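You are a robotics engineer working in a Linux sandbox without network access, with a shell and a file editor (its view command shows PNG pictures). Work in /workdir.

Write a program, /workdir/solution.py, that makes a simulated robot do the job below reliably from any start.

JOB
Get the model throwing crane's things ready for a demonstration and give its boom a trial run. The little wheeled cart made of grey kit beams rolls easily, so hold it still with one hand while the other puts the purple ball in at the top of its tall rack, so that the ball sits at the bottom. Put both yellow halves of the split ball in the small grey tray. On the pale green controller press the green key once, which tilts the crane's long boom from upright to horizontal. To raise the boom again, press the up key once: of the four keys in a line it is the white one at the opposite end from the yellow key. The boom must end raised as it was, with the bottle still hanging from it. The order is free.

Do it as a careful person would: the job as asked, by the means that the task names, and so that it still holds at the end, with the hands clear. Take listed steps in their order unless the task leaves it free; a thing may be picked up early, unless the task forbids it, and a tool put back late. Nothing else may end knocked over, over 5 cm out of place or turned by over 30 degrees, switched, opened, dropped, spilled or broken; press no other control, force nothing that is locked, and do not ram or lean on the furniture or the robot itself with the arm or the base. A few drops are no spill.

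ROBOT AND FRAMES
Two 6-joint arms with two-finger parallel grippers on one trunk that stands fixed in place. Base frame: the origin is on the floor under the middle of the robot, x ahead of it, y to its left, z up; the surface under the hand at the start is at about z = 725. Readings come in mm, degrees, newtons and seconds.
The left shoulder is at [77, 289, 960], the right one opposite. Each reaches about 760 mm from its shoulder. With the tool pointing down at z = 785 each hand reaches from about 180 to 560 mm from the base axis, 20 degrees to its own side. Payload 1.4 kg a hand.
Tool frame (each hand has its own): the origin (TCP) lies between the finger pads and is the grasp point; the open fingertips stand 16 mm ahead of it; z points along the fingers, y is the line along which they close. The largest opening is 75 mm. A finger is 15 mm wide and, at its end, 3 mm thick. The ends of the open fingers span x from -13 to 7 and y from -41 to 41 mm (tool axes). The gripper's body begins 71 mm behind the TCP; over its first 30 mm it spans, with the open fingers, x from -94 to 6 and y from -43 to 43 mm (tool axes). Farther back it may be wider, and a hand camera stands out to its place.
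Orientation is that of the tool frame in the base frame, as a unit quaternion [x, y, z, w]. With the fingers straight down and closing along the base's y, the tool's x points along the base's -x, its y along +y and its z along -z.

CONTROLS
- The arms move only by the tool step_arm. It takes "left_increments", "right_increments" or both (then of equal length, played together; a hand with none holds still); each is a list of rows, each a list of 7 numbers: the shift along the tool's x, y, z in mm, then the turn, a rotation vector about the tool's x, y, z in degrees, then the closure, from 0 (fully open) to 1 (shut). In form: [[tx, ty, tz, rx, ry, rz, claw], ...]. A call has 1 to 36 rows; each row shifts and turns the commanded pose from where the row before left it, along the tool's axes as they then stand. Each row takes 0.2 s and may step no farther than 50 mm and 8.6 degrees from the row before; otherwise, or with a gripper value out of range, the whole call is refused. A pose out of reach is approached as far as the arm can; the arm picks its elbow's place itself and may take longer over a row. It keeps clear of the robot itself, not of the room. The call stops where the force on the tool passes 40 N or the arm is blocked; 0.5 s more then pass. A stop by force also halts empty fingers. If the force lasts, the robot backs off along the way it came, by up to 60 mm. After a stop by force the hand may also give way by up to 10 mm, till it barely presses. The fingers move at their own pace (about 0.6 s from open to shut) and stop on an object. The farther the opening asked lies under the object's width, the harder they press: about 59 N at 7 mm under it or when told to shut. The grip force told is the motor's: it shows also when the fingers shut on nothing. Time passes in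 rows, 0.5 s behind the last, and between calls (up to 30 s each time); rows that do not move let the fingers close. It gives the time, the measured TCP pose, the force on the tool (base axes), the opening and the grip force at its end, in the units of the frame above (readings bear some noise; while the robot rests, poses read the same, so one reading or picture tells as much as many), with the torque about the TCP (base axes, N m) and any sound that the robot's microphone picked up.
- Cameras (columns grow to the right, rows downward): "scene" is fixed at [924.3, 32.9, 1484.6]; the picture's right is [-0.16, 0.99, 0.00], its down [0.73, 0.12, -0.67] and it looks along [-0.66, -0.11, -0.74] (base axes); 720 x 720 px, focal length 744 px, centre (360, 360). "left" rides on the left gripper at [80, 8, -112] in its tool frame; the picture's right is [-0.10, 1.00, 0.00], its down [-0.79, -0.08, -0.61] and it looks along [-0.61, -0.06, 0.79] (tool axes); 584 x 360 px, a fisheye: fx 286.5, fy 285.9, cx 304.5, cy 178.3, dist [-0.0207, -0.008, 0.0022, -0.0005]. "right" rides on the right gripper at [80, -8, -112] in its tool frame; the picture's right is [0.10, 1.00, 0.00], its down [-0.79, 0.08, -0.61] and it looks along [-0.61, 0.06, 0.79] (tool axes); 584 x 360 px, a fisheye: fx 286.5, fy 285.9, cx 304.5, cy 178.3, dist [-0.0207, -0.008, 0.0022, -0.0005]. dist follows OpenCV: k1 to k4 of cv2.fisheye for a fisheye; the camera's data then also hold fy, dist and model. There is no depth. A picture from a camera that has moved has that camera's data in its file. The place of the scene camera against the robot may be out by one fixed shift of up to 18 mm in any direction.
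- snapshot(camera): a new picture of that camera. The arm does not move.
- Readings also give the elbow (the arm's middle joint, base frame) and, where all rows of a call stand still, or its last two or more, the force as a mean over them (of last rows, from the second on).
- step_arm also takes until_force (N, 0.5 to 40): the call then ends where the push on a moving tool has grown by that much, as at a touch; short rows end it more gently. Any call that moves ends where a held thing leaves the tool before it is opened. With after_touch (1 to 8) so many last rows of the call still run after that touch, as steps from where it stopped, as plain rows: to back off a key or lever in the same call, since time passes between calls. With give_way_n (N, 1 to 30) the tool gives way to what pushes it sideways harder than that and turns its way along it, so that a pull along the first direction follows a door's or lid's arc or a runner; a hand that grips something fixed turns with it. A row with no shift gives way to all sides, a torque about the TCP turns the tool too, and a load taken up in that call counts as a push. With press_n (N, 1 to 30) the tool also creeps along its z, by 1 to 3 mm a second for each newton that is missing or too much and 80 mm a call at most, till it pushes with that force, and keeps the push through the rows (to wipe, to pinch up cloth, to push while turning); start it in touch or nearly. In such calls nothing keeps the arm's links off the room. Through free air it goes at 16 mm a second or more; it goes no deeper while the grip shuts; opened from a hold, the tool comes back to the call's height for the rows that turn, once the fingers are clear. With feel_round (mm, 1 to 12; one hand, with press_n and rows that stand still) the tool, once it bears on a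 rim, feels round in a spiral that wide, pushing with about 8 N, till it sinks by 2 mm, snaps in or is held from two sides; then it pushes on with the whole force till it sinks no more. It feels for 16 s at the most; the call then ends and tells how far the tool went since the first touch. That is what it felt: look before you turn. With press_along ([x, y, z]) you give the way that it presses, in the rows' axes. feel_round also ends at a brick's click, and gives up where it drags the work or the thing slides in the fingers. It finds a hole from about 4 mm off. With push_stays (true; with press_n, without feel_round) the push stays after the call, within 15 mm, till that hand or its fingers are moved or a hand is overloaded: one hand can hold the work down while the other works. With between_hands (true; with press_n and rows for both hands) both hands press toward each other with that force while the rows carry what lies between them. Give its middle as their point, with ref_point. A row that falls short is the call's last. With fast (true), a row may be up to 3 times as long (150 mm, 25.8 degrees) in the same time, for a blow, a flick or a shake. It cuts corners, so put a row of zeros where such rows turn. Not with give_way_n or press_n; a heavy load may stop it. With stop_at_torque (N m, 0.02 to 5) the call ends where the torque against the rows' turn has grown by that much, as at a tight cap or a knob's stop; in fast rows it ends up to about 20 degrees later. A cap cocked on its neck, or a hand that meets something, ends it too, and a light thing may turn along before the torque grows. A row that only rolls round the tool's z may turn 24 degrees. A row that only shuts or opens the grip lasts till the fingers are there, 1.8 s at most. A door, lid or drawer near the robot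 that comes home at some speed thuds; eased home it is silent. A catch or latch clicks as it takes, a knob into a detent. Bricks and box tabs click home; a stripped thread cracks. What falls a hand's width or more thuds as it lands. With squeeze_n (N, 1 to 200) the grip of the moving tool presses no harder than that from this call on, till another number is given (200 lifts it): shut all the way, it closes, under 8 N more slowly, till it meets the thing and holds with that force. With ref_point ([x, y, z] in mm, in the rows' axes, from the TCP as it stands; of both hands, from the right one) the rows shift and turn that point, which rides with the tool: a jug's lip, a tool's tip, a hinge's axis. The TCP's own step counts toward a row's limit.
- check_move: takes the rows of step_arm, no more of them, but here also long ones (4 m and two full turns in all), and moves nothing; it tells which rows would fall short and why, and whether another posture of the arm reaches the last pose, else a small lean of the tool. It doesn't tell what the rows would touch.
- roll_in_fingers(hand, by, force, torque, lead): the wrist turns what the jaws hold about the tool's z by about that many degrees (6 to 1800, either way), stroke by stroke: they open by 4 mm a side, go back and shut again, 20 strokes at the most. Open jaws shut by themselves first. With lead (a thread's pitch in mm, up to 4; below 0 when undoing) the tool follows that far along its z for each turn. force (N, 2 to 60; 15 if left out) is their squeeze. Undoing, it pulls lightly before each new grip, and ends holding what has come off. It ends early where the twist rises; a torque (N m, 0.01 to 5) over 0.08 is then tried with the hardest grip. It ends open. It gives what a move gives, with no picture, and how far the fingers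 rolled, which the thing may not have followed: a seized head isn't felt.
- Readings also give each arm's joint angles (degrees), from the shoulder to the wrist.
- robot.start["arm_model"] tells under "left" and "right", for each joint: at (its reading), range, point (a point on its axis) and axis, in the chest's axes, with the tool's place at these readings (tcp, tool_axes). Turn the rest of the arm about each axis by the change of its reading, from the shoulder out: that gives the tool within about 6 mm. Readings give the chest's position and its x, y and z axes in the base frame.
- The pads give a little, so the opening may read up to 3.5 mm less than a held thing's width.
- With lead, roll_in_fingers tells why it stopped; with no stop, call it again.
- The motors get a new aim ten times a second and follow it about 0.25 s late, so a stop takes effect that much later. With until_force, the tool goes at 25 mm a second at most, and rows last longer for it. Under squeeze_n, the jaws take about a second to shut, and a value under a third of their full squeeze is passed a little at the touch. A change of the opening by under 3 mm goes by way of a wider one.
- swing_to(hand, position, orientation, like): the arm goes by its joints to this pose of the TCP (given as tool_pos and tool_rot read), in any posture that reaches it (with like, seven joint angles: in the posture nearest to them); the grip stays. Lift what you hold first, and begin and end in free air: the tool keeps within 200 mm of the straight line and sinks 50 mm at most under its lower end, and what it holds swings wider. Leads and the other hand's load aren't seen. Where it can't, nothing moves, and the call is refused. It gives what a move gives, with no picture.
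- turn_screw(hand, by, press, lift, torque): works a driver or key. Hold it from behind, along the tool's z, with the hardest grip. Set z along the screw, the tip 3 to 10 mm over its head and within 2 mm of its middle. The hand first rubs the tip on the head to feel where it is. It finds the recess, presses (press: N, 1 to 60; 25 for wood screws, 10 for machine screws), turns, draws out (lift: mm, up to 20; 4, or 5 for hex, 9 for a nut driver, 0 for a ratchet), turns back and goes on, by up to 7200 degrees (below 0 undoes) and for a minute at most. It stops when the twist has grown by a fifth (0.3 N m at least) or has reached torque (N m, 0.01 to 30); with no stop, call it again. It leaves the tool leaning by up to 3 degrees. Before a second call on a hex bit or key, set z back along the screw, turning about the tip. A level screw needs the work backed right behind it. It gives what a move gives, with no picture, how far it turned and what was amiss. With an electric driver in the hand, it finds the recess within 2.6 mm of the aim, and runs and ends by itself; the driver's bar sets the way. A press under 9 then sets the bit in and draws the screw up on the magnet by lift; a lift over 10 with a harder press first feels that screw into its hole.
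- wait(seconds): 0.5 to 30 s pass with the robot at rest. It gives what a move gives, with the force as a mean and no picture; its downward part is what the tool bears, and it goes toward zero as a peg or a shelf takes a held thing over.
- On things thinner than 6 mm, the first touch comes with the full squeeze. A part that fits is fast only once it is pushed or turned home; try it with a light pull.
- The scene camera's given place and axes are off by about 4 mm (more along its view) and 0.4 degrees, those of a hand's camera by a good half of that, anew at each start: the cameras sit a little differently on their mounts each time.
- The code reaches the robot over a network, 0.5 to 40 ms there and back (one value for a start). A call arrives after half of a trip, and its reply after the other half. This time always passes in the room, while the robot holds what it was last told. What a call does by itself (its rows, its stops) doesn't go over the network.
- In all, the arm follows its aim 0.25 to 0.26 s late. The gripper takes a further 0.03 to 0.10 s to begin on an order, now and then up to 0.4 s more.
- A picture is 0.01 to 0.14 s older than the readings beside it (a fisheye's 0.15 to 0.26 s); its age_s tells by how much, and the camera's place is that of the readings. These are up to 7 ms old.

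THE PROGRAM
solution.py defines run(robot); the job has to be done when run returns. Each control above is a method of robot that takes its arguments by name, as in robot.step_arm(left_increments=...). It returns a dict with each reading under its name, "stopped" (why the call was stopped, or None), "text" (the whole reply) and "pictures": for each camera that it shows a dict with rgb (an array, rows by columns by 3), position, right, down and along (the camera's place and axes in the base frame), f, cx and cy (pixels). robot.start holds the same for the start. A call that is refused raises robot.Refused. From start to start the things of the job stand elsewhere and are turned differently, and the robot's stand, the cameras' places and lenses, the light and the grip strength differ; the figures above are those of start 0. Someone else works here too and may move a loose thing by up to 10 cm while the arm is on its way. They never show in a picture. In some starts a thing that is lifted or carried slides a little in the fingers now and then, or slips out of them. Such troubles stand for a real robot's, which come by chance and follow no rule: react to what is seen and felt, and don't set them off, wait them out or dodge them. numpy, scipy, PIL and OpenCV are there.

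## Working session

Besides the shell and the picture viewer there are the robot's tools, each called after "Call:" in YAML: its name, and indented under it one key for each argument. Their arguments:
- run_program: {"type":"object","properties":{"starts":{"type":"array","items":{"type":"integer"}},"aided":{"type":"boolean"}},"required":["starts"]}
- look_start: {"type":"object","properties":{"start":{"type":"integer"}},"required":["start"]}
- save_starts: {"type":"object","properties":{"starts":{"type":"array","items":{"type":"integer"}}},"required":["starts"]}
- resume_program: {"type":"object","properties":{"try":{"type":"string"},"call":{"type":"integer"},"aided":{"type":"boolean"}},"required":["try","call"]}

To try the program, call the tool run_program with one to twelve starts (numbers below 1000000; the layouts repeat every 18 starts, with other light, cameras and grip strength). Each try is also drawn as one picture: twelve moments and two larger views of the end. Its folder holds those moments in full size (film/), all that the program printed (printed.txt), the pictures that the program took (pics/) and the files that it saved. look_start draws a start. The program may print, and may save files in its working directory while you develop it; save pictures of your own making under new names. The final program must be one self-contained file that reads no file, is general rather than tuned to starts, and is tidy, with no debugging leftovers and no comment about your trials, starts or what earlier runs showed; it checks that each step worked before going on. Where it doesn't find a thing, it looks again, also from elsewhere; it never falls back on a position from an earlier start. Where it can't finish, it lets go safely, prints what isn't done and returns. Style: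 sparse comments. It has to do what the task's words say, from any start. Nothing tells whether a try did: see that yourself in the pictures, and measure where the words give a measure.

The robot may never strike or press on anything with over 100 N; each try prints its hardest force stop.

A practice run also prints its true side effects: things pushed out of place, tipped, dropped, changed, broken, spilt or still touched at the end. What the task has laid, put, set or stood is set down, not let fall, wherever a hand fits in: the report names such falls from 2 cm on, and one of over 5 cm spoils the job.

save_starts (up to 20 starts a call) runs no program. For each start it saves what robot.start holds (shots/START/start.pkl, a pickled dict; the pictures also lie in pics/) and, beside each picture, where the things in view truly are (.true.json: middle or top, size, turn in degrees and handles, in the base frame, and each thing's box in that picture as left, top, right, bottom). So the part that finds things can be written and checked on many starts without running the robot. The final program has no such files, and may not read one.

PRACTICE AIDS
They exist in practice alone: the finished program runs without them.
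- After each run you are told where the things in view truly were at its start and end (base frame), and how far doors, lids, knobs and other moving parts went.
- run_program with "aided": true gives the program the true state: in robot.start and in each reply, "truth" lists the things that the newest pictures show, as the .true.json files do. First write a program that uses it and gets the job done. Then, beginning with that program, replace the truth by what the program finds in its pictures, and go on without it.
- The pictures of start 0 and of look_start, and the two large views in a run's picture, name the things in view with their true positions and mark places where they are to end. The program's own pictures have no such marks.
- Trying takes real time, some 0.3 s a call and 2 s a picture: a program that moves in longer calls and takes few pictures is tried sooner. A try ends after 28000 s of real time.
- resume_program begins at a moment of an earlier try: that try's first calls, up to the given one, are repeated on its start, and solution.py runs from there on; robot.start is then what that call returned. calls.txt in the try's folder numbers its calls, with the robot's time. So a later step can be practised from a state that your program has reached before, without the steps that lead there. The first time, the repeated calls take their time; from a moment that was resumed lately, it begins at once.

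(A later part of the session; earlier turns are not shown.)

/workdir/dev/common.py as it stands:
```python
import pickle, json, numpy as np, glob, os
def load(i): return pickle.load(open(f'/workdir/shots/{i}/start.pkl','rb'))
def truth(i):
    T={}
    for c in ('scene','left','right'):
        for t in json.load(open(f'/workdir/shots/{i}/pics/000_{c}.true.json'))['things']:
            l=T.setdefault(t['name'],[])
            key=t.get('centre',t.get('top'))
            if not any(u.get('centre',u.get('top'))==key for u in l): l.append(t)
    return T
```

View /workdir/dev/mleft.png

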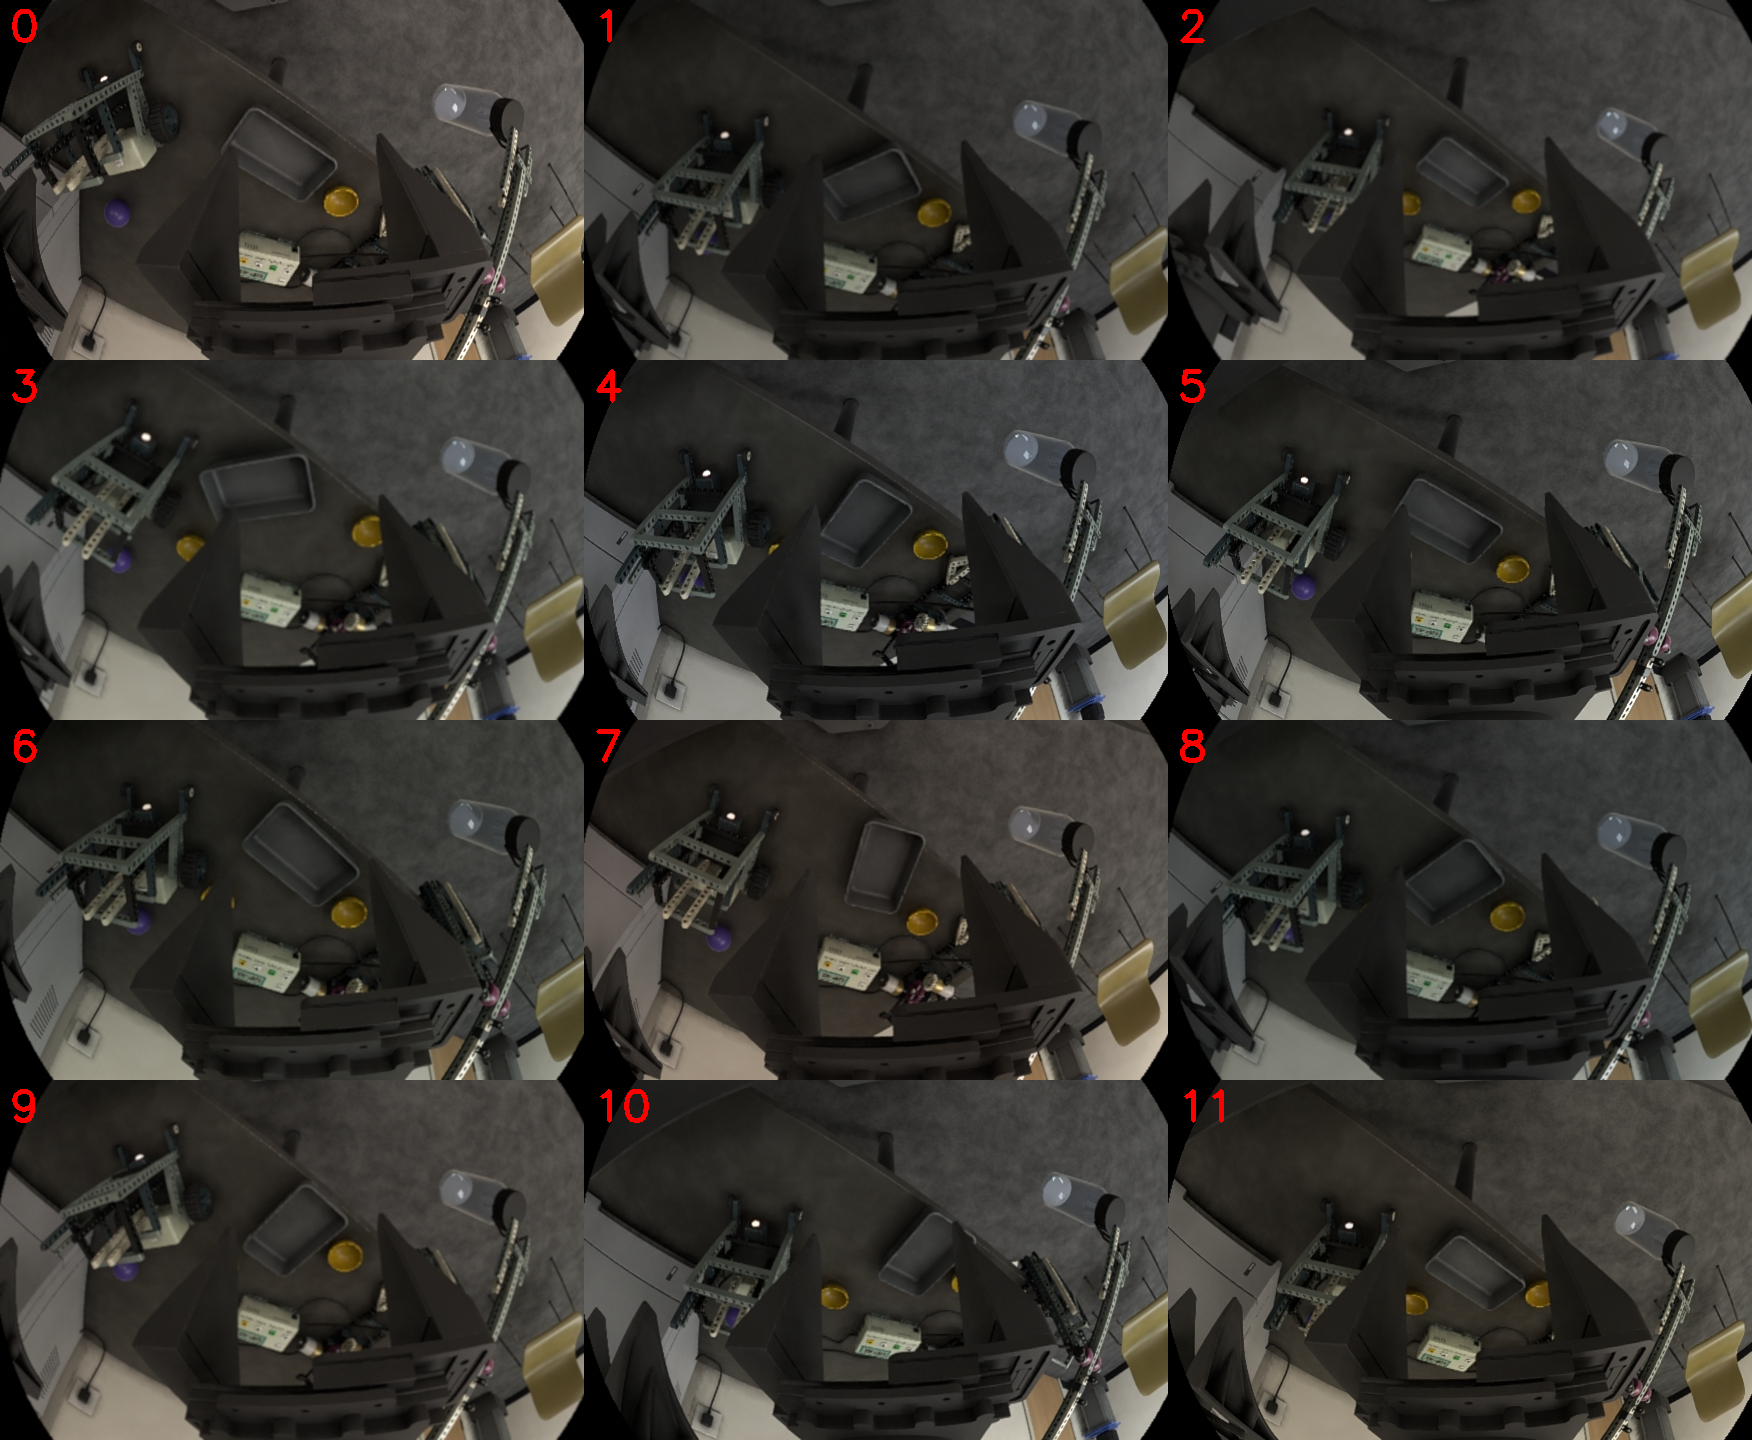

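View /workdir/dev/mright.png

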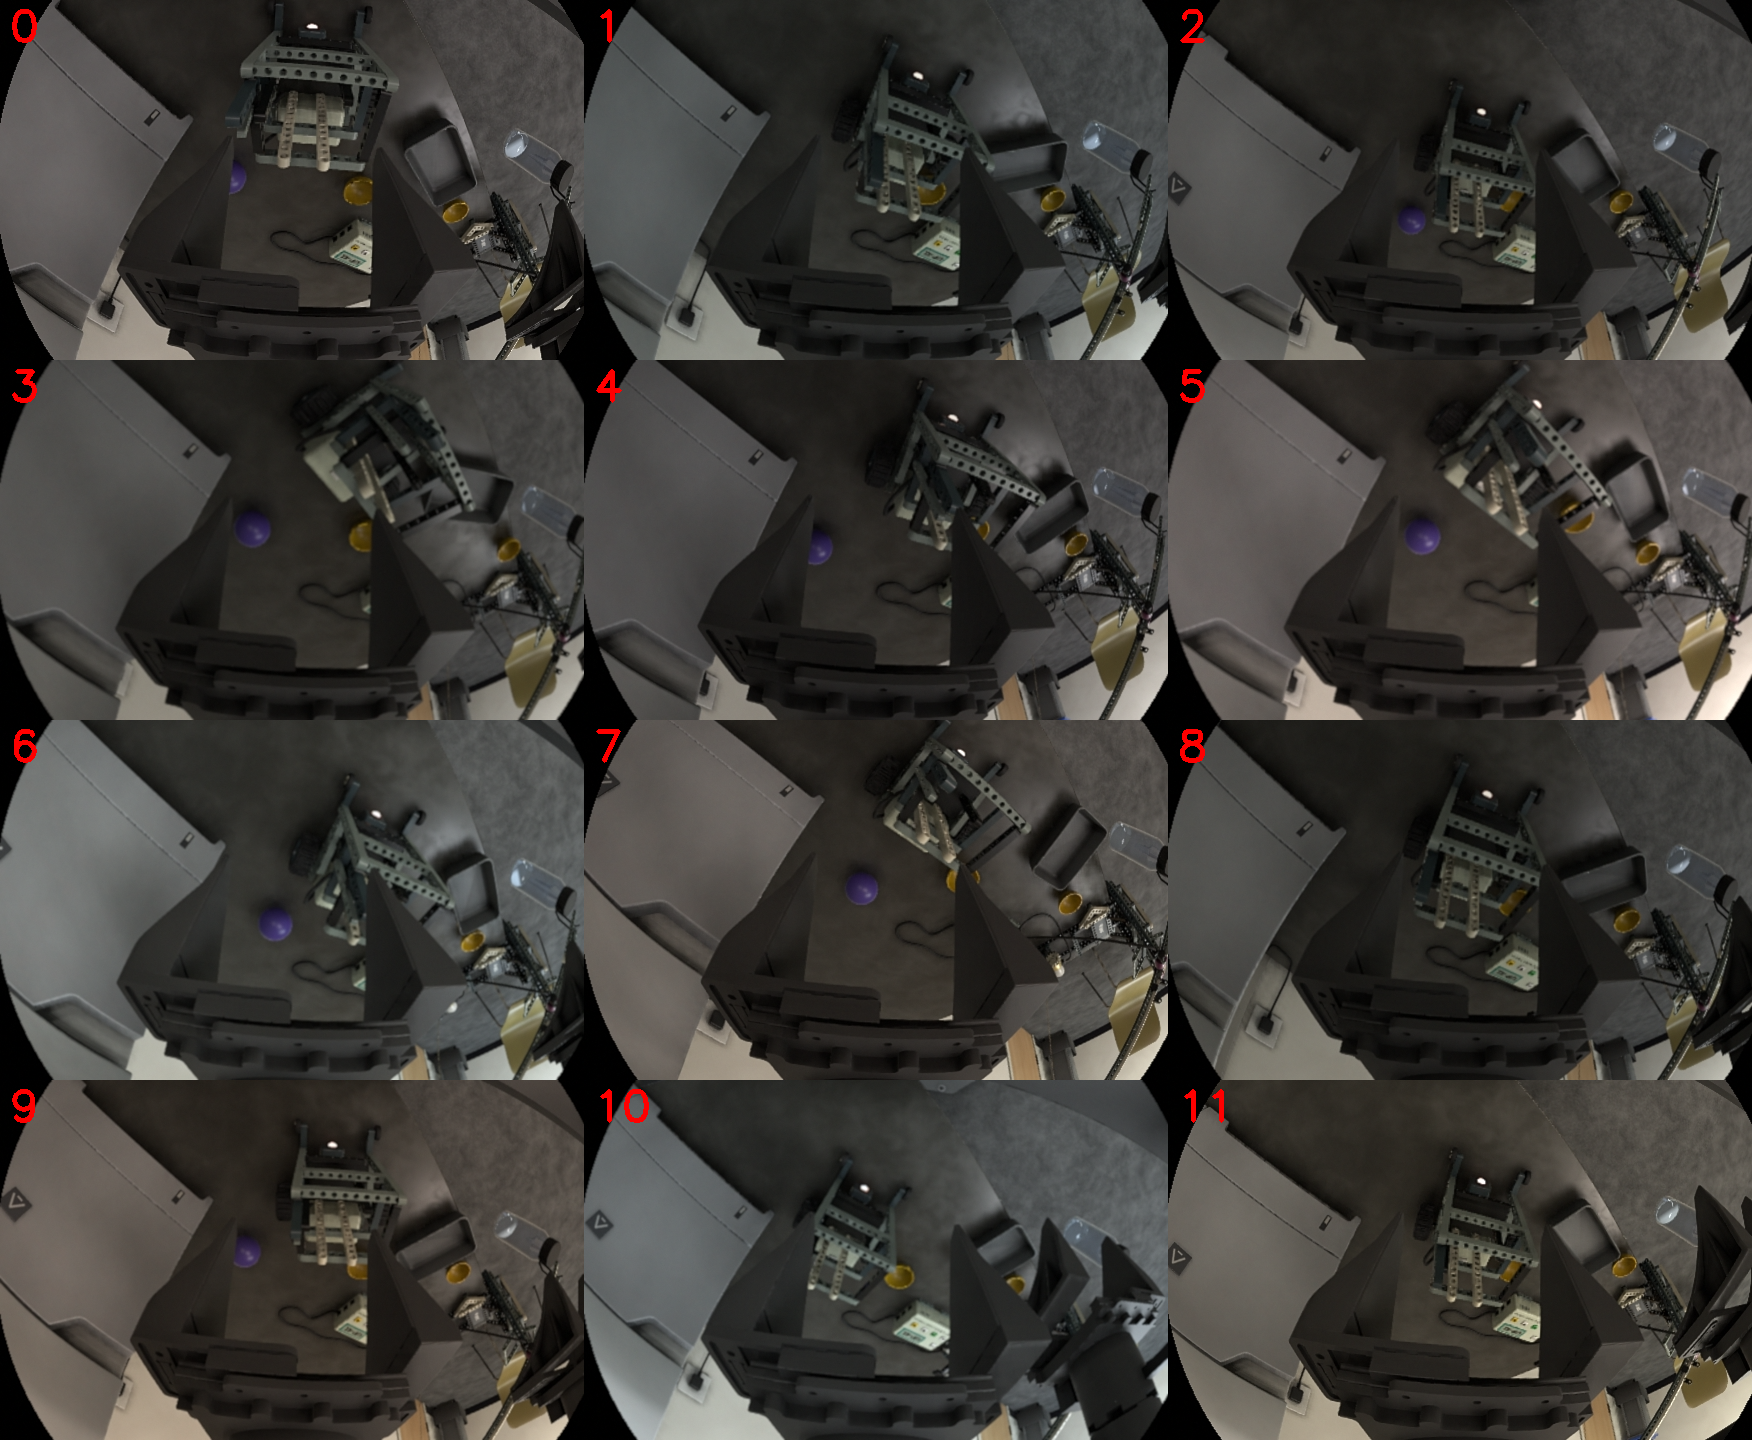

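```bash
cd /workdir; python3 -c "
import sys; sys.path.insert(0,'dev')
from common import *
import cv2
from PIL import Image
ims=[]
for i in (2,7,3,5,12,17):
    s=load(i); T=json.load(open(f'shots/{i}/pics/000_scene.true.json'))['things']
    b=[t for t in T if t['name']=='ball cart'][0]['box']
    cx,cy=(b[0]+b[2])//2,(b[1]+b[3])//2
    im=s['pictures']['scene']['rgb'][cy-140:cy+140,cx-110:cx+110]
    im=(255*(im/255.)**0.6).astype(np.uint8)
    ims.append(cv2.resize(im,None,fx=3,fy=3,interpolation=cv2.INTER_CUBIC))
Image.fromarray(np.vstack([np.hstack(ims[:3]),np.hstack(ims[3:])])).save('dev/a.png')
"
```

```text
(no output)
```

View /workdir/dev/a.png

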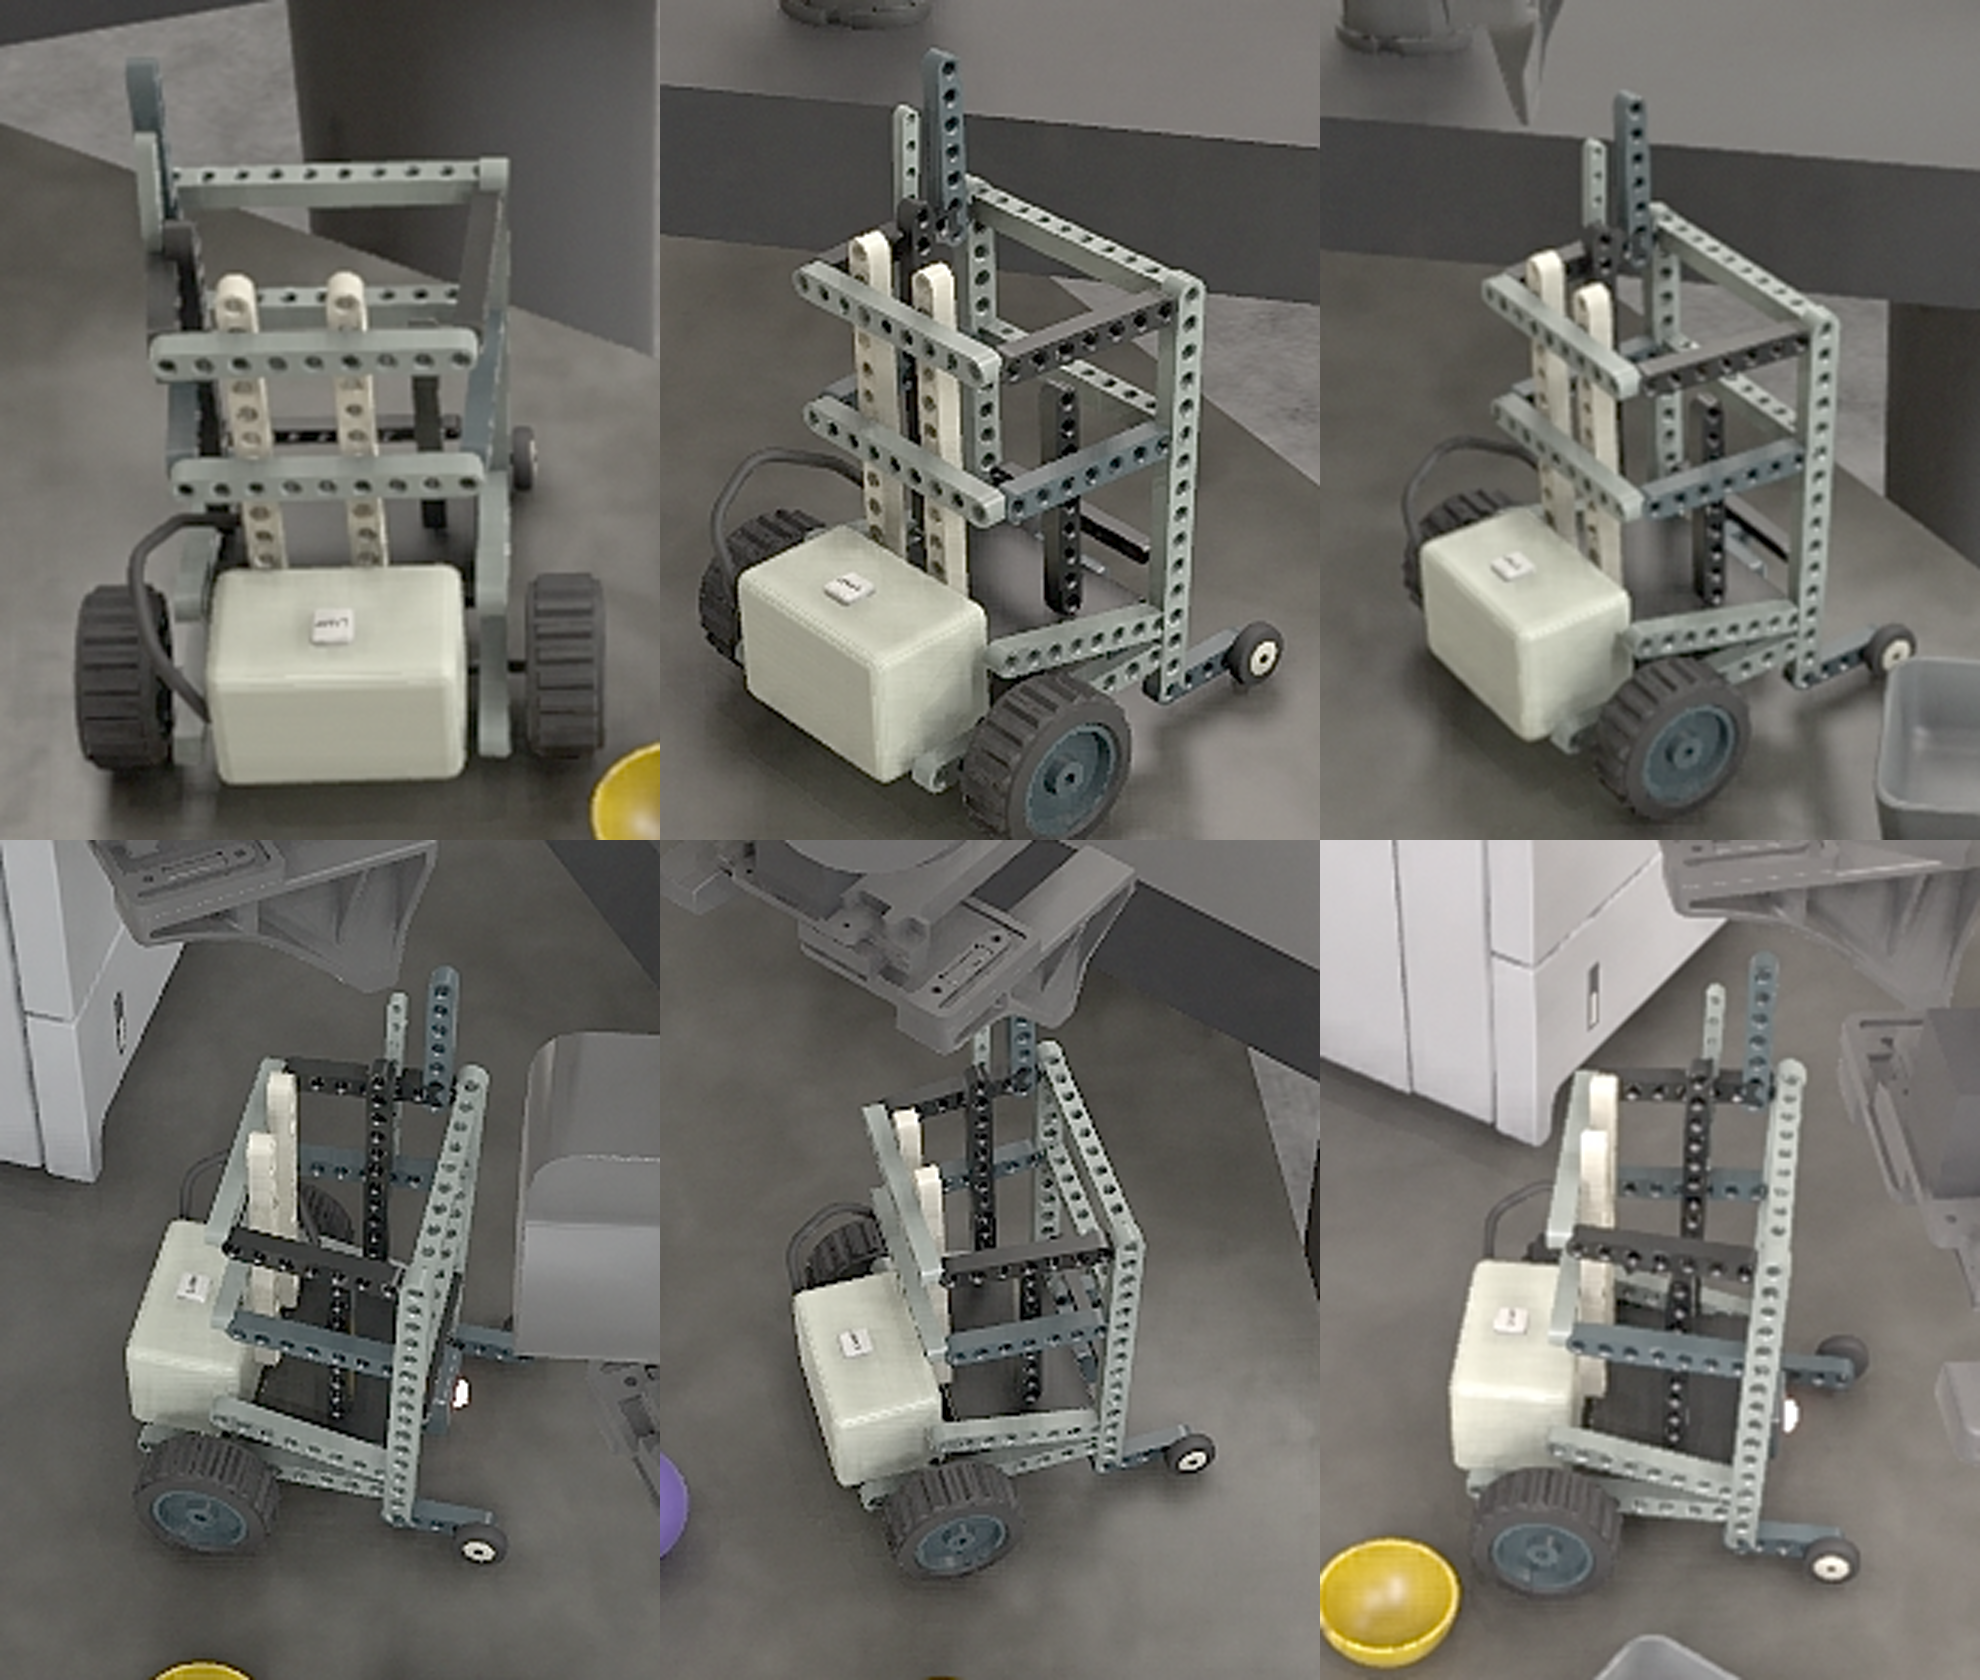

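```bash
cd /workdir; cat > solution.py <<'E'
import numpy as np, pickle, time
from scipy.spatial.transform import Rotation as Rot
def run(robot):
    s=robot.start
    print(s.keys()); print(s.get('truth'))
    print([m for m in dir(robot) if not m.startswith('_')])
    r=robot.step_arm(left_increments=[[0,0,-20,0,0,0,0]]*3,right_increments=[[0,0,-20,0,0,0,0]]*3)
    print(r['text']); print(r.keys(), r['pictures'].keys())
    r=robot.step_arm(left_increments=[[0,0,0,0,0,0,1]]*3)
    print(r['text']); print(r['pictures'].keys())
    r=robot.snapshot(camera='left')
    print(r['text']); print(r.keys())
    r=robot.check_move(left_increments=[[-300,0,0,0,0,0,1],[-100,0,0,0,0,0,1]])
    print(r['text']); print(r.keys())
    r=robot.wait(seconds=1)
    print(r['text']); print(r.keys())
E
```

```text
(no output)
```

Call:
run_program:
  starts: [0]
  aided: true

```text
start 0: the program ran to its end; ended at 4 s after 5 calls; force stops 0; side effects: none; picture: runs/002_start0/film.png
truly, at the start (base frame, mm): ball cart middle [323.0, -133.0, 834.0], turned -87.0 degrees; plastic ball middle [499.0, -235.0, 751.0], turned -77.0 degrees; cart ball rack top [315.0, -140.0, 770.0], turned -87.0 degrees; half of a split ball middle [525.0, 155.0, 738.0], turned -55.0 degrees; grey scrap tray top [431.0, 78.0, 728.0], turned -135.0 degrees; half of a split ball middle [502.0, -35.0, 738.0], turned -135.0 degrees; level key middle [640.0, 30.0, 770.0], slid to -0.0 (shut 0.0, open 2.0); up key middle [652.0, 52.0, 770.0], slid to -0.0 (shut 0.0, open 2.0); ball gate middle [282.0, -138.0, 781.0], turned to 0.0 degrees (shut 0.0, open 95.0); cart lamp key middle [379.0, -130.0, 796.0], slid to -0.0 (shut 0.0, open 2.0); cart wheel middle [362.0, -198.0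, 753.0], turned to 0.0 degrees (shut 0.0, open 360.0); cart wheel middle [355.0, -65.0, 753.0], turned to 0.0 degrees (shut 0.0, open 360.0); cart front wheel middle [254.0, -190.0, 736.0], turned to 0.0 degrees (shut 0.0, open 360.0); cart front wheel middle [249.0, -83.0, 736.0], turned to 0.0 degrees (shut 0.0, open 360.0); scrap tray middle [431.0, 78.0, 742.0], turned -135.0 degrees; angle sensor cable middle [586.0, 183.0, 810.0]
truly, at the end (base frame, mm): ball cart middle [323.0, -133.0, 834.0], turned -87.0 degrees; plastic ball middle [499.0, -235.0, 751.0], turned -77.0 degrees; cart ball rack top [315.0, -140.0, 770.0], turned -87.0 degrees; half of a split ball middle [525.0, 155.0, 738.0], turned -55.0 degrees; grey scrap tray top [431.0, 78.0, 728.0], turned -135.0 degrees; half of a split ball middle [502.0, -35.0, 738.0], turned -135.0 degrees; level key middle [640.0, 30.0, 770.0], slid to -0.0 (shut 0.0, open 2.0); up key middle [652.0, 52.0, 770.0], slid to -0.0 (shut 0.0, open 2.0); cart lamp key middle [379.0, -130.0, 796.0], slid to -0.0 (shut 0.0, open 2.0); ball gate middle [282.0, -138.0, 781.0], turned to 0.0 degrees (shut 0.0, open 95.0); cart wheel middle [362.0, -198.0, 753.0], turned to 0.0 degrees (shut 0.0, open 360.0); cart wheel middle [355.0, -65.0, 753.0], turned to 0.0 degrees (shut 0.0, open 360.0); cart front wheel middle [254.0, -190.0, 736.0], turned to 0.0 degrees (shut 0.0, open 360.0); cart front wheel middle [249.0, -83.0, 736.0], turned to 0.0 degrees (shut 0.0, open 360.0); scrap tray middle [431.0, 78.0, 742.0], turned -135.0 degrees; printer front flap middle [280.0, -456.0, 935.0], turned to -0.0 degrees (shut 0.0, open 88.0)
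truly, parts that move: level key slides from 0 (shut) to 2 (open) mm: -0 at the start, -0 to -0 on the way, -0 at the end; up key slides from 0 (shut) to 2 (open) mm: -0 at the start, -0 to -0 on the way, -0 at the end; ball gate turns from 0 (shut) to 95 (open) degrees: 0 at the start, 0 to 0 on the way, 0 at the end; cart lamp key slides from 0 (shut) to 2 (open) mm: -0 at the start, -0 to -0 on the way, -0 at the end; cart wheel turns from 0 (shut) to 360 (open) degrees: 0 at the start, 0 to 0 on the way, 0 at the end; cart wheel turns from 0 (shut) to 360 (open) degrees: 0 at the start, 0 to 0 on the way, 0 at the end; cart front wheel turns from 0 (shut) to 360 (open) degrees: 0 at the start, 0 to 0 on the way, 0 at the end; cart front wheel turns from 0 (shut) to 360 (open) degrees: 0 at the start, 0 to 0 on the way, 0 at the end
 about the tool's z of", 'chest position', 'chest axes', 'truth', 'pictures']) dict_keys([])
clock: 2.8
left_tool_pos: [320.8, 107.8, 1020.1]
left_tool_rot: [0.001, 1.0, -0.009, 0.018]
left_force: [-3.1, 2.2, -3.1]
left_mean force: [-3.91, 2.57, -3.22]
left_wrist_torque: [-0.07, -0.19, 0.01]
left_gripper_width: 0.3
left_finger_force: 45.5
left_joint angles: [32.4, 18.5, 0.0, 73.5, 85.7, 90.2, 32.2]
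left_elbow: [148.8, 243.2, 1210.0]
right_tool_pos: [301.1, -143.8, 1021.5]
right_tool_rot: [-0.001, 1.0, 0.003, 0.004]
right_force: [-3.3, -2.1, -1.9]
right_mean force: [-3.61, -1.78, -2.68]
right_wrist_torque: [0.01, -0.02, -0.02]
right_gripper_width: 75.3
right_finger_force: 0.0
right_joint angles: [28.7, 12.0, 0.0, 81.8, 85.7, 89.9, 28.6]
right_elbow: [124.2, -262.9, 1217.2]
left joints allow a turn about the tool's z of: [160.0, -80.0]
chest position: [0.0, -0.0, 959.9]
chest axes: [[1.0, 0.0, 0.0], [0.0, 1.0, 0.0], [0.0, 0.0, 1.0]]
dict_keys([])
taken
dict_keys(['stopped', 'text', 'taken', 'truth', 'pictures'])
left hand would fall short: row 1, 2 (row 1: joint 4 at its end (1 is at the shoulder); short by 289.0 mm and 0.0 degrees; no clear posture reaches the last pose from here)
dict_keys(['stopped', 'text', 'left hand would fall short', 'truth', 'pictures'])
clock: 4.4
left_tool_pos: [320.9, 107.7, 1020.1]
left_tool_rot: [0.001, 1.0, -0.009, 0.018]
left_force: [-3.4, 2.2, -3.1]
left_mean force: [-3.41, 2.13, -2.66]
left_wrist_torque: [-0.08, -0.2, 0.0]
left_gripper_width: 0.3
left_finger_force: 45.2
left_joint angles: [32.4, 18.5, 0.0, 73.5, 85.7, 90.2, 32.2]
left_elbow: [148.8, 243.2, 1210.0]
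right_tool_pos: [301.1, -143.7, 1021.6]
right_tool_rot: [-0.001, 1.0, 0.003, 0.004]
right_force: [-3.2, -2.0, -2.1]
right_mean force: [-3.07, -1.82, -2.47]
right_wrist_torque: [0.01, -0.03, 0.0]
right_gripper_width: 75.3
right_finger_force: 0.1
right_joint angles: [28.7, 12.0, 0.0, 81.8, 85.7, 89.9, 28.6]
right_elbow: [124.2, -262.9, 1217.2]
chest position: [0.0, -0.0, 959.9]
chest axes: [[1.0, 0.0, 0.0], [0.0, 1.0, 0.0], [0.0, 0.0, 1.0]]
dict_keys(['stopped', 'text', 'clock', 'left_tool_pos', 'left_tool_rot', 'left_force', 'left_mean force', 'left_wrist_torque', 'left_gripper_width', 'left_finger_force', 'left_joint angles', 'left_elbow', 'right_tool_pos', 'right_tool_rot', 'right_force', 'right_mean force', 'right_wrist_torque', 'right_gripper_width', 'right_finger_force', 'right_joint angles', 'right_elbow', 'chest position', 'chest axes', 'truth', 'pictures'])
```

```bash
cd /workdir; ls -R runs/002_start0 | head -50; cat runs/002_start0/calls.txt; head -c 5000 runs/002_start0/printed.txt | cut -c1-1500
```

```text
runs/002_start0:
calls.txt
film
film.png
pics
printed.txt
solution.py

runs/002_start0/film:
00_0s.png
01_0s.png
02_0s.png
03_0s.png
04_0s.png
05_0s.png
06_4s.png
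07_4s.png
08_4s.png
09_4s.png
10_4s.png
11_4s.png

runs/002_start0/pics:
000_left.json
000_left.png
000_right.json
000_right.png
000_scene.json
000_scene.png
003_left.json
003_left.png
1 1.2 s step_arm
2 2.8 s step_arm
3 2.8 s snapshot
4 2.8 s check_move
5 4.4 s wait
dict_keys(['stopped', 'text', 'clock', 'left_tool_pos', 'left_tool_rot', 'left_force', 'left_wrist_torque', 'left_gripper_width', 'left_finger_force', 'left_joint angles', 'left_elbow', 'right_tool_pos', 'right_tool_rot', 'right_force', 'right_wrist_torque', 'right_gripper_width', 'right_finger_force', 'right_joint angles', 'right_elbow', 'chest position', 'chest axes', 'truth', 'pictures', 'arm_model'])
[{'name': 'ball cart', 'centre': [323.0, -133.0, 834.0], 'size': [116.0, 151.0, 205.0], 'yaw': -87.0, 'tilt': 0, 'foot_top_z': [731.0, 936.0]}, {'name': 'plastic ball', 'centre': [499.0, -235.0, 751.0], 'size': [52.0, 52.0, 52.0], 'yaw': -77.0, 'tilt': 0, 'foot_top_z': [725.0, 777.0]}, {'name': 'cart ball rack', 'top': [315.0, -140.0, 770.0], 'size': [56.0, 56.0], 'yaw': -87.0}, {'name': 'half of a split ball', 'centre': [525.0, 155.0, 738.0], 'size': [52.0, 49.0, 26.0], 'yaw': -55.0, 'tilt': 0, 'foot_top_z': [725.0, 751.0]}, {'name': 'grey scrap tray', 'top': [431.0, 78.0, 728.0], 'size': [122.0, 67.0], 'yaw': -135.0}, {'name': 'half of a split ball', 'centre': [502.0, -35.0, 738.0], 'size': [52.0, 49.0, 26.0], 'yaw': -135.0, 'tilt': 0, 'foot_top_z': [725.0, 751.0]}, {'name': 'level key', 'centre': [640.0, 30.0, 770.0], 'handles': [[640.0, 30.0, 772.0]], 'moves': 'slides', 'axis': [0.0, 0.0, -1.0], 'now': -0.0, 'shut_open': [0.0, 2.0]}, {'name': 'up key', 'centre': [652.0, 52.0, 770.0], 'handles': [[652.0, 52.0, 772.0]], 'moves': 'slides', 'axis': [0.0, 0.0, -1.0], 'now': -0.0, 'shut_open': [0.0, 2.0]}, {'name':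 'ball gate', 'centre': [282.0, -138.0, 781.0], 'handles': [[278.0, -115.0, 781.0]], 'moves': 'turns', 'axis': [0.0, 0.0, 1.0], 'pivot': [284.0, -174.0, 781.0], 'now': 0.0, 'shut_open': [0.0, 95.0]}, {'name': 'cart lamp key', 'centre': [379.0, -130.0, 796.0], 'handles': [[379.0, -130.0, 798.0]], 'moves': 'slides', 'axis': [0.0, 0.0, -1.0], 'now': -0.0, 'shut_open': [0
['Refused', 'start']
clock: 1.2
left_tool_pos: [320.2, 108.3, 1020.5]
left_tool_rot: [0.001, 1.0, -0.009, 0.019]
left_force: [-7.3, 5.1, -6.0]
left_wrist_torque: [-0.15, -0.23, 0.02]
left_gripper_width: 75.2
left_finger_force: 0.1
left_joint angles: [32.4, 18.3, 0.0, 73.7, 85.7, 90.3, 32.2]
left_elbow: [143.2, 245.2, 1210.0]
right_tool_pos: [301.1, -144.0, 1021.4]
right_tool_rot: [-0.001, 1.0, 0.002, 0.003]
right_force: [-5.1, -3.3, -3.6]
right_wrist_torque: [0.05, -0.03, 0.0]
right_gripper_width: 75.3
right_finger_force: 0.1
right_joint angles: [28.7, 12.0, 0.0, 81.8, 85.8, 89.9, 28.6]
right_elbow: [124.2, -262.9, 1217.2]
left joints allow a turn about the tool's z of: [160.0, -80.0]
right joints allow a turn about the tool's z of: [90.0, -150.0]
chest position: [0.0, -0.0, 959.9]
chest axes: [[1.0, 0.0, 0.0], [0.0, 1.0, 0.0], [0.0, 0.0, 1.0]]
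dict_keys(['stopped', 'text', 'clock', 'left_tool_pos', 'left_tool_rot', 'left_force', 'left_wrist_torque', 'left_gripper_width', 'left_finger_force', 'left_joint angles', 'left_elbow', 'right_tool_pos', 'right_tool_rot', 'right_force', 'right_wrist_torque', 'right_gripper_width', 'right_finger_force', 'right_joint angles', 'right_elbow', "left joints allow a turn about the tool's z of", "right joints allow a turn about the tool's z of", 'chest position', 'chest axes', 'truth', 'pictures']) dict_keys([])
clock: 2.8
left_tool_pos: [320.8, 107.8, 1020.1]
left_tool_rot: [0.001, 1.0, -0.009, 0.018]
left_force: [-3.1, 2.2, -3.1]
left_mean force: [-3.91, 2.57, -3.22]
left_wrist_torque: [-0.07, -0.19, 0.01]
left_gripper_width: 0.3
left_finger_force: 45.5
left_joint angles: [32.4, 18.5, 0.0, 73.5, 85.7, 90.2, 32.2]
left_elbow: [148.8, 243.2, 1210.0]
right_tool_pos: [301.1, -143.8, 1021.5]
right_tool_rot: [-0.001, 1.0, 0.003, 0.004]
right_force: [-3.3, -2.1, -1.9]
right_mean force: [-3.61, -1.78, -2.68]
right_wrist_torque: [0.01, -0.02, -0.02]
right_gripper_width: 75.3
right_finger_force: 0.0
right_joint angles: [28.7, 12.0, 0.0, 81.8, 85.7, 89.9, 28.6]
right_elbow: [124.2, -262.9,
```

View /workdir/runs/002_start0/film.png

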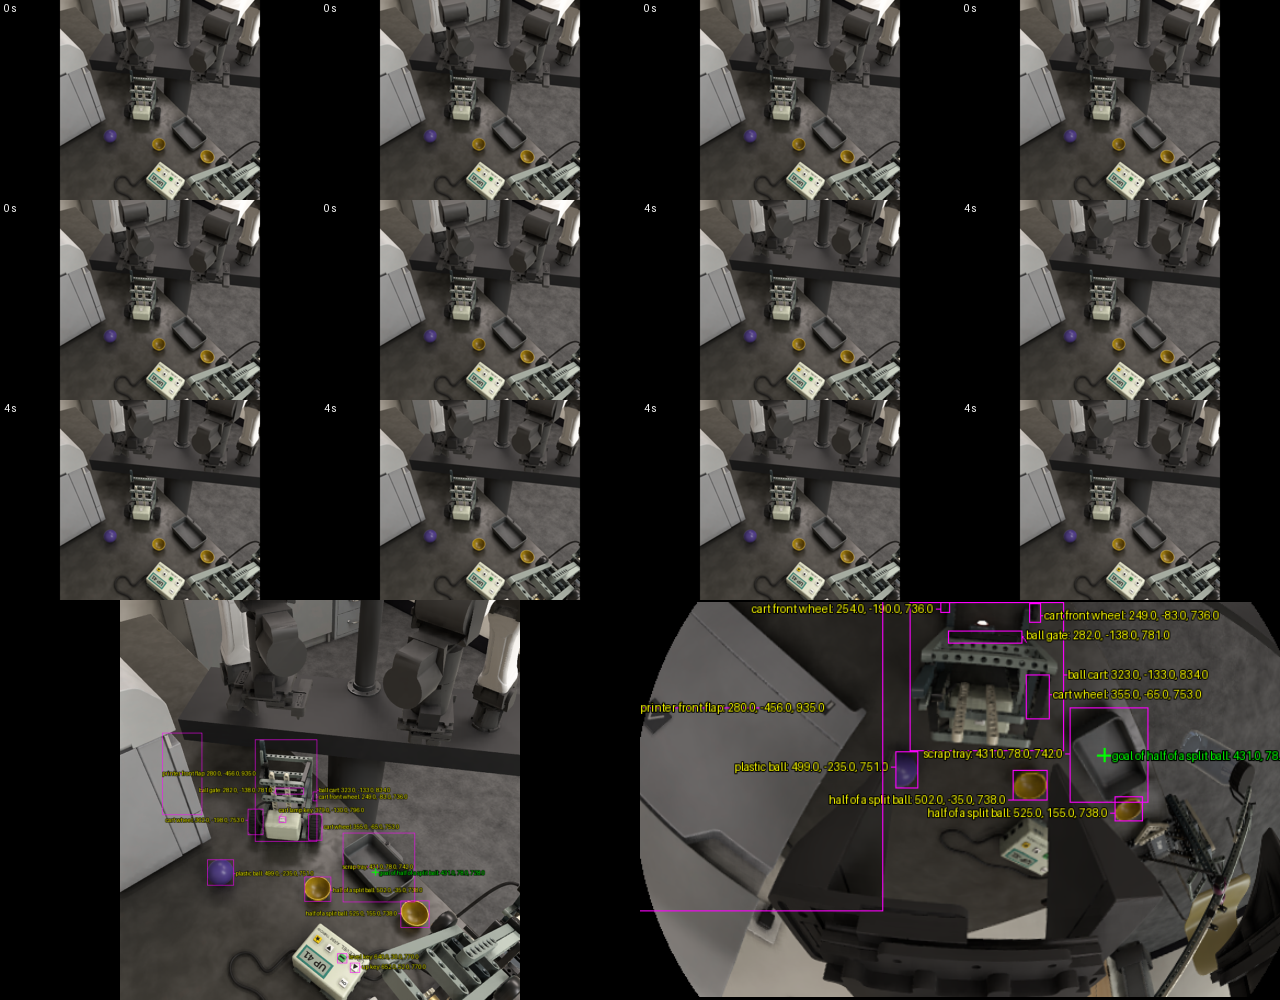

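```bash
cd /workdir; cat > dev/kin.py <<'E'
import numpy as np
from scipy.spatial.transform import Rotation as Rot
from scipy.optimize import least_squares
def unit(v): v=np.asarray(v,float); return v/np.linalg.norm(v)
def rotm(axis,deg): return Rot.from_rotvec(unit(axis)*np.radians(deg)).as_matrix()
class Kin:
    def __init__(s,start,side):
        m=start['arm_model'][side]; idx=[0,1,3,4,5,6]
        C=np.array(start['chest position']); A=np.array(start['chest axes']).T
        s.at=np.array(m['at'])[idx]; s.rng=np.array(m['range'])[idx]
        s.pt=np.array(m['point'])[idx]@A.T+C; s.ax=np.array(m['axis'])[idx]@A.T
        s.tcp=A@np.array(m['tcp'])+C; s.R=A@np.array(m['tool_axes']).T
        u,_,v=np.linalg.svd(s.R); s.R=u@v
    def fk(s,q,full=False):
        R=np.eye(3); t=np.zeros(3); P=[];A=[]
        for i in range(6):
            P.append(R@s.pt[i]+t); A.append(R@s.ax[i])
            Ri=rotm(s.ax[i],q[i]-s.at[i]); t=t+R@(s.pt[i]-Ri@s.pt[i]); R=R@Ri
        return (R@s.tcp+t,R@s.R,np.array(P),np.array(A)) if full else (R@s.tcp+t,R@s.R)
    def ik(s,p,R,q0=None,margin=3):
        q=np.array(s.at if q0 is None else q0,float)
        for it in range(60):
            pp,RR,P,A=s.fk(q,True)
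            e=np.r_[p-pp,200*Rot.from_matrix(R@RR.T).as_rotvec()]
            if np.linalg.norm(e)<0.05: break
            J=np.vstack([np.cross(A,pp-P).T,200*A.T])
            dq=np.degrees(np.linalg.solve(J.T@J+25*np.eye(6),J.T@e))
            dq*=min(1,20/np.abs(dq).max())
            q=np.clip(q+dq,s.rng[:,0]+margin,s.rng[:,1]-margin)
        return q,np.linalg.norm(e)
def orient(az,tilt,roll=0):
    """az: heading; tilt from straight down toward heading; roll about tool z"""
    return rotm([0,0,1],az)@rotm([0,1,0],-tilt)@np.diag([-1.,1,-1])@rotm([0,0,1],roll)
E
cat >> dev/common.py <<'E'
def proj(c,P):
    d=np.asarray(P,float)-np.asarray(c['position']); x,y,z=d@np.asarray(c['right']),d@np.asarray(c['down']),d@np.asarray(c['along'])
    if 'dist' not in c: return np.stack([c['cx']+c['f']*x/z,c['cy']+c['f']*y/z],-1)
    r=np.hypot(x,y); th=np.arctan2(r,z); k=c['dist']; td=th*(1+k[0]*th**2+k[1]*th**4+k[2]*th**6+k[3]*th**8)
    return np.stack([c['cx']+c['f']*td*x/r,c['cy']+c['fy']*td*y/r],-1)
def rays(c,uv):
    uv=np.asarray(uv,float); x=(uv[...,0]-c['cx'])/c['f']; y=(uv[...,1]-c['cy'])/c.get('fy',c['f'])
    if 'dist' in c:
        td=np.hypot(x,y)+1e-9; th=td.copy(); k=c['dist']
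        for _ in range(6): th=td/(1+k[0]*th**2+k[1]*th**4+k[2]*th**6+k[3]*th**8)
        v=np.stack([np.sin(th)*x/td,np.sin(th)*y/td,np.cos(th)],-1)
    else:
        v=np.stack([x,y,np.ones_like(x)],-1); v/=np.linalg.norm(v,axis=-1,keepdims=True)
    return v@np.array([c['right'],c['down'],c['along']])
def onplane(c,uv,z):
    r=rays(c,uv); p=np.asarray(c['position']); return p+r*((z-p[2])/r[...,2:3])
E
python3 -c "
import sys; sys.path.insert(0,'dev')
from common import *; from kin import *
import cv2
np.set_printoptions(precision=1,suppress=True)
s=load(0); K=Kin(s,'left')
for i in (2,9,16):
    s2=load(i); q=np.array(s2['left_joint angles'])[[0,1,3,4,5,6]]; print(K.fk(q)[0],s2['left_tool_pos'])
for i in range(18):
    s=load(i); T=truth(i); c=s['pictures']['scene']; im=c['rgb']; h=cv2.cvtColor(im,cv2.COLOR_RGB2HSV)
    out=[]
    for nm,m,z in (('plastic ball',(h[...,0]>115)&(h[...,0]<145)&(h[...,1]>80),751),('level key',(h[...,0]>50)&(h[...,0]<78)&(h[...,1]>100)&(h[...,2]>90),772)):
        n,l,st,ce=cv2.connectedComponentsWithStats(cv2.morphologyEx(m.astype(np.uint8),cv2.MORPH_CLOSE,np.ones((5,5))))
        k=1+np.argmax(st[1:,4]); out.append(onplane(c,ce[k],z)[:2]-T[nm][0]['centre'][:2])
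    e=[]
    for cam in ('left','right'):
        c=s['pictures'][cam]; h=cv2.cvtColor(cv2.blur(c['rgb'],(3,3)),cv2.COLOR_RGB2HSV); m=(h[...,0]>115)&(h[...,0]<145)&(h[...,1]>80)&(h[...,2]>30)
        n,l,st,ce=cv2.connectedComponentsWithStats(m.astype(np.uint8))
        if n>1:
            k=1+np.argmax(st[1:,4]); e.append((cam,int(st[k,4]),(ce[k]-proj(c,T['plastic ball'][0]['centre'])).round(1).tolist()))
    print(i,out,e)
"
```

```text
[ 259.5   80.9 1020.7] [259.4, 80.8, 1020.9]
[312.9 114.  982.4] [312.8, 113.7, 982.9]
[ 260.1   87.1 1016.2] [259.9, 86.9, 1016.4]
0 [array([ 3.4, -8.8]), array([ 5.8, -4.6])] [('left', 531, [-7.0, 16.3]), ('right', 351, [8.3, -10.8])]
1 [array([-11.2,  -2.8]), array([-5.9, -2.9])] [('left', 37, [4.3, 9.0])]
2 [array([ 1.8, 13.8]), array([ 6.8, 12.2])] [('left', 33, [-11.2, -12.6]), ('right', 571, [3.2, -1.5])]
3 [array([-5.5,  3.6]), array([0.5, 4.5])] [('left', 286, [5.3, -10.7]), ('right', 945, [-0.4, -8.8])]
4 [array([-1.9, 13.9]), array([ 0.3, 11.4])] [('left', 61, [1.3, -0.5]), ('right', 576, [-3.3, -3.2])]
5 [array([11.3,  7.5]), array([10.3,  8. ])] [('left', 461, [14.1, 13.8]), ('right', 920, [-3.3, -7.0])]
6 [array([-1.6,  2.5]), array([-0.7,  2.7])] [('left', 271, [10.0, 4.1]), ('right', 836, [-2.5, -0.1])]
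7 [array([-3.7, -1.9]), array([0.9, 5.7])] [('left', 409, [-22.7, 9.5]), ('right', 765, [12.1, -6.2])]
8 [array([ 1.9, -6.3]), array([5.6, 0.2])] [('left', 61, [2.1, 1.7])]
9 [array([-9.2, -7.6]), array([-7.3, -7.3])] [('left', 302, [-3.2, 1.5]), ('right', 586, [1.5, -4.1])]
10 [array([-14.3,   6.5]), array([-11.4,   5.7])] [('left', 153, [3.2, 2.4])]
11 [array([-19.8,  -6.7]), array([-16.1,  -6.1])] [('left', 7, [-13.0, -15.7])]
12 [array([ -6.8, -27.1]), array([ -5.8, -21.8])] [('left', 206, [12.3, -11.1]), ('right', 929, [4.7, -7.0])]
13 [array([6.5, 1.6]), array([6.3, 2.7])] [('left', 387, [-12.4, -7.6])]
14 [array([ 8.2, -9.6]), array([ 9.6, -5.4])] [('left', 305, [-13.9, -0.7])]
15 [array([1.4, 7.7]), array([1.2, 9.4])] [('left', 438, [-5.7, 23.8]), ('right', 100, [-11.2, -12.3])]
16 [array([-13.1,   8.6]), array([-11.4,   7. ])] [('left', 215, [-4.2, 12.3])]
17 [array([-2.6,  5. ]), array([-0.9,  7.6])] [('left', 313, [8.4, -8.1]), ('right', 391, [5.8, -3.9])]
```

```bash
cd /workdir; python3 -c "
import sys; sys.path.insert(0,'dev')
from common import *; from kin import *
np.set_printoptions(precision=0,suppress=True)
def mint(K,p,roll=0,daz=0):
    p=np.array(p,float); az=np.degrees(np.arctan2(*(p-K.pt[0])[1::-1]))+daz
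    for t in range(0,91,3):
        q,e=K.ik(p,orient(az,t,roll),margin=12)
        if e<0.5: return t
for i in range(18):
    s=load(i); T=truth(i); L=Kin(s,'left'); R=Kin(s,'right')
    c=lambda n,k=0:np.array(T[n][k]['centre'])
    print(i,'key L',mint(L,c('up key')),mint(L,c('up key'),100),'R',mint(R,c('level key')),'| ball R',mint(R,c('plastic ball')),'| halves L',mint(L,c('half of a split ball',0)),mint(L,c('half of a split ball',1)),'R',mint(R,c('half of a split ball',1)),'| tray L',mint(L,c('scrap tray')),'R',mint(R,c('scrap tray')),'| rack R',mint(R,c('ball cart')+[-10,0,80]))
"
```

```text
0 key L 39 27 R 45 | ball R 0 | halves L 0 15 R 6 | tray L 0 R 9 | rack R 0
1 key L 51 39 R 48 | ball R 9 | halves L 6 33 R 12 | tray L 0 R 15 | rack R 0
2 key L 51 39 R 48 | ball R 12 | halves L 3 27 R 9 | tray L 0 R 12 | rack R 0
3 key L 39 27 R 45 | ball R 0 | halves L 0 24 R 0 | tray L 0 R 0 | rack R 0
4 key L 39 27 R 45 | ball R 0 | halves L 0 15 R 6 | tray L 0 R 18 | rack R 0
5 key L 39 27 R 45 | ball R 0 | halves L 3 9 R 3 | tray L 0 R 9 | rack R 0
6 key L 33 21 R 54 | ball R 3 | halves L 0 6 R 15 | tray L 0 R 27 | rack R 3
7 key L 33 21 R 33 | ball R 0 | halves L 0 24 R 0 | tray L 0 R 3 | rack R 0
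8 key L 39 27 R 45 | ball R 0 | halves L 0 15 R 6 | tray L 0 R 15 | rack R 0
9 key L 39 27 R 45 | ball R 0 | halves L 0 15 R 6 | tray L 0 R 15 | rack R 0
10 key L 39 27 R 45 | ball R 0 | halves L 0 21 R 6 | tray L 0 R 15 | rack R 0
11 key L 51 39 R 48 | ball R 15 | halves L 0 27 R 9 | tray L 0 R 12 | rack R 0
12 key L 33 21 R 54 | ball R 0 | halves L 0 6 R 15 | tray L 0 R 27 | rack R 0
13 key L 39 27 R 45 | ball R 0 | halves L 0 15 R 6 | tray L 0 R 15 | rack R 0
14 key L 33 21 R 33 | ball R 0 | halves L 0 15 R 0 | tray L 0 R 0 | rack R 0
15 key L 45 36 R 36 | ball R 0 | halves L 0 27 R 0 | tray L 0 R 0 | rack R 0
16 key L 39 27 R 45 | ball R 0 | halves L 0 15 R 6 | tray L 0 R 9 | rack R 0
17 key L 39 27 R 45 | ball R 12 | halves L 0 15 R 6 | tray L 0 R 9 | rack R 0
```

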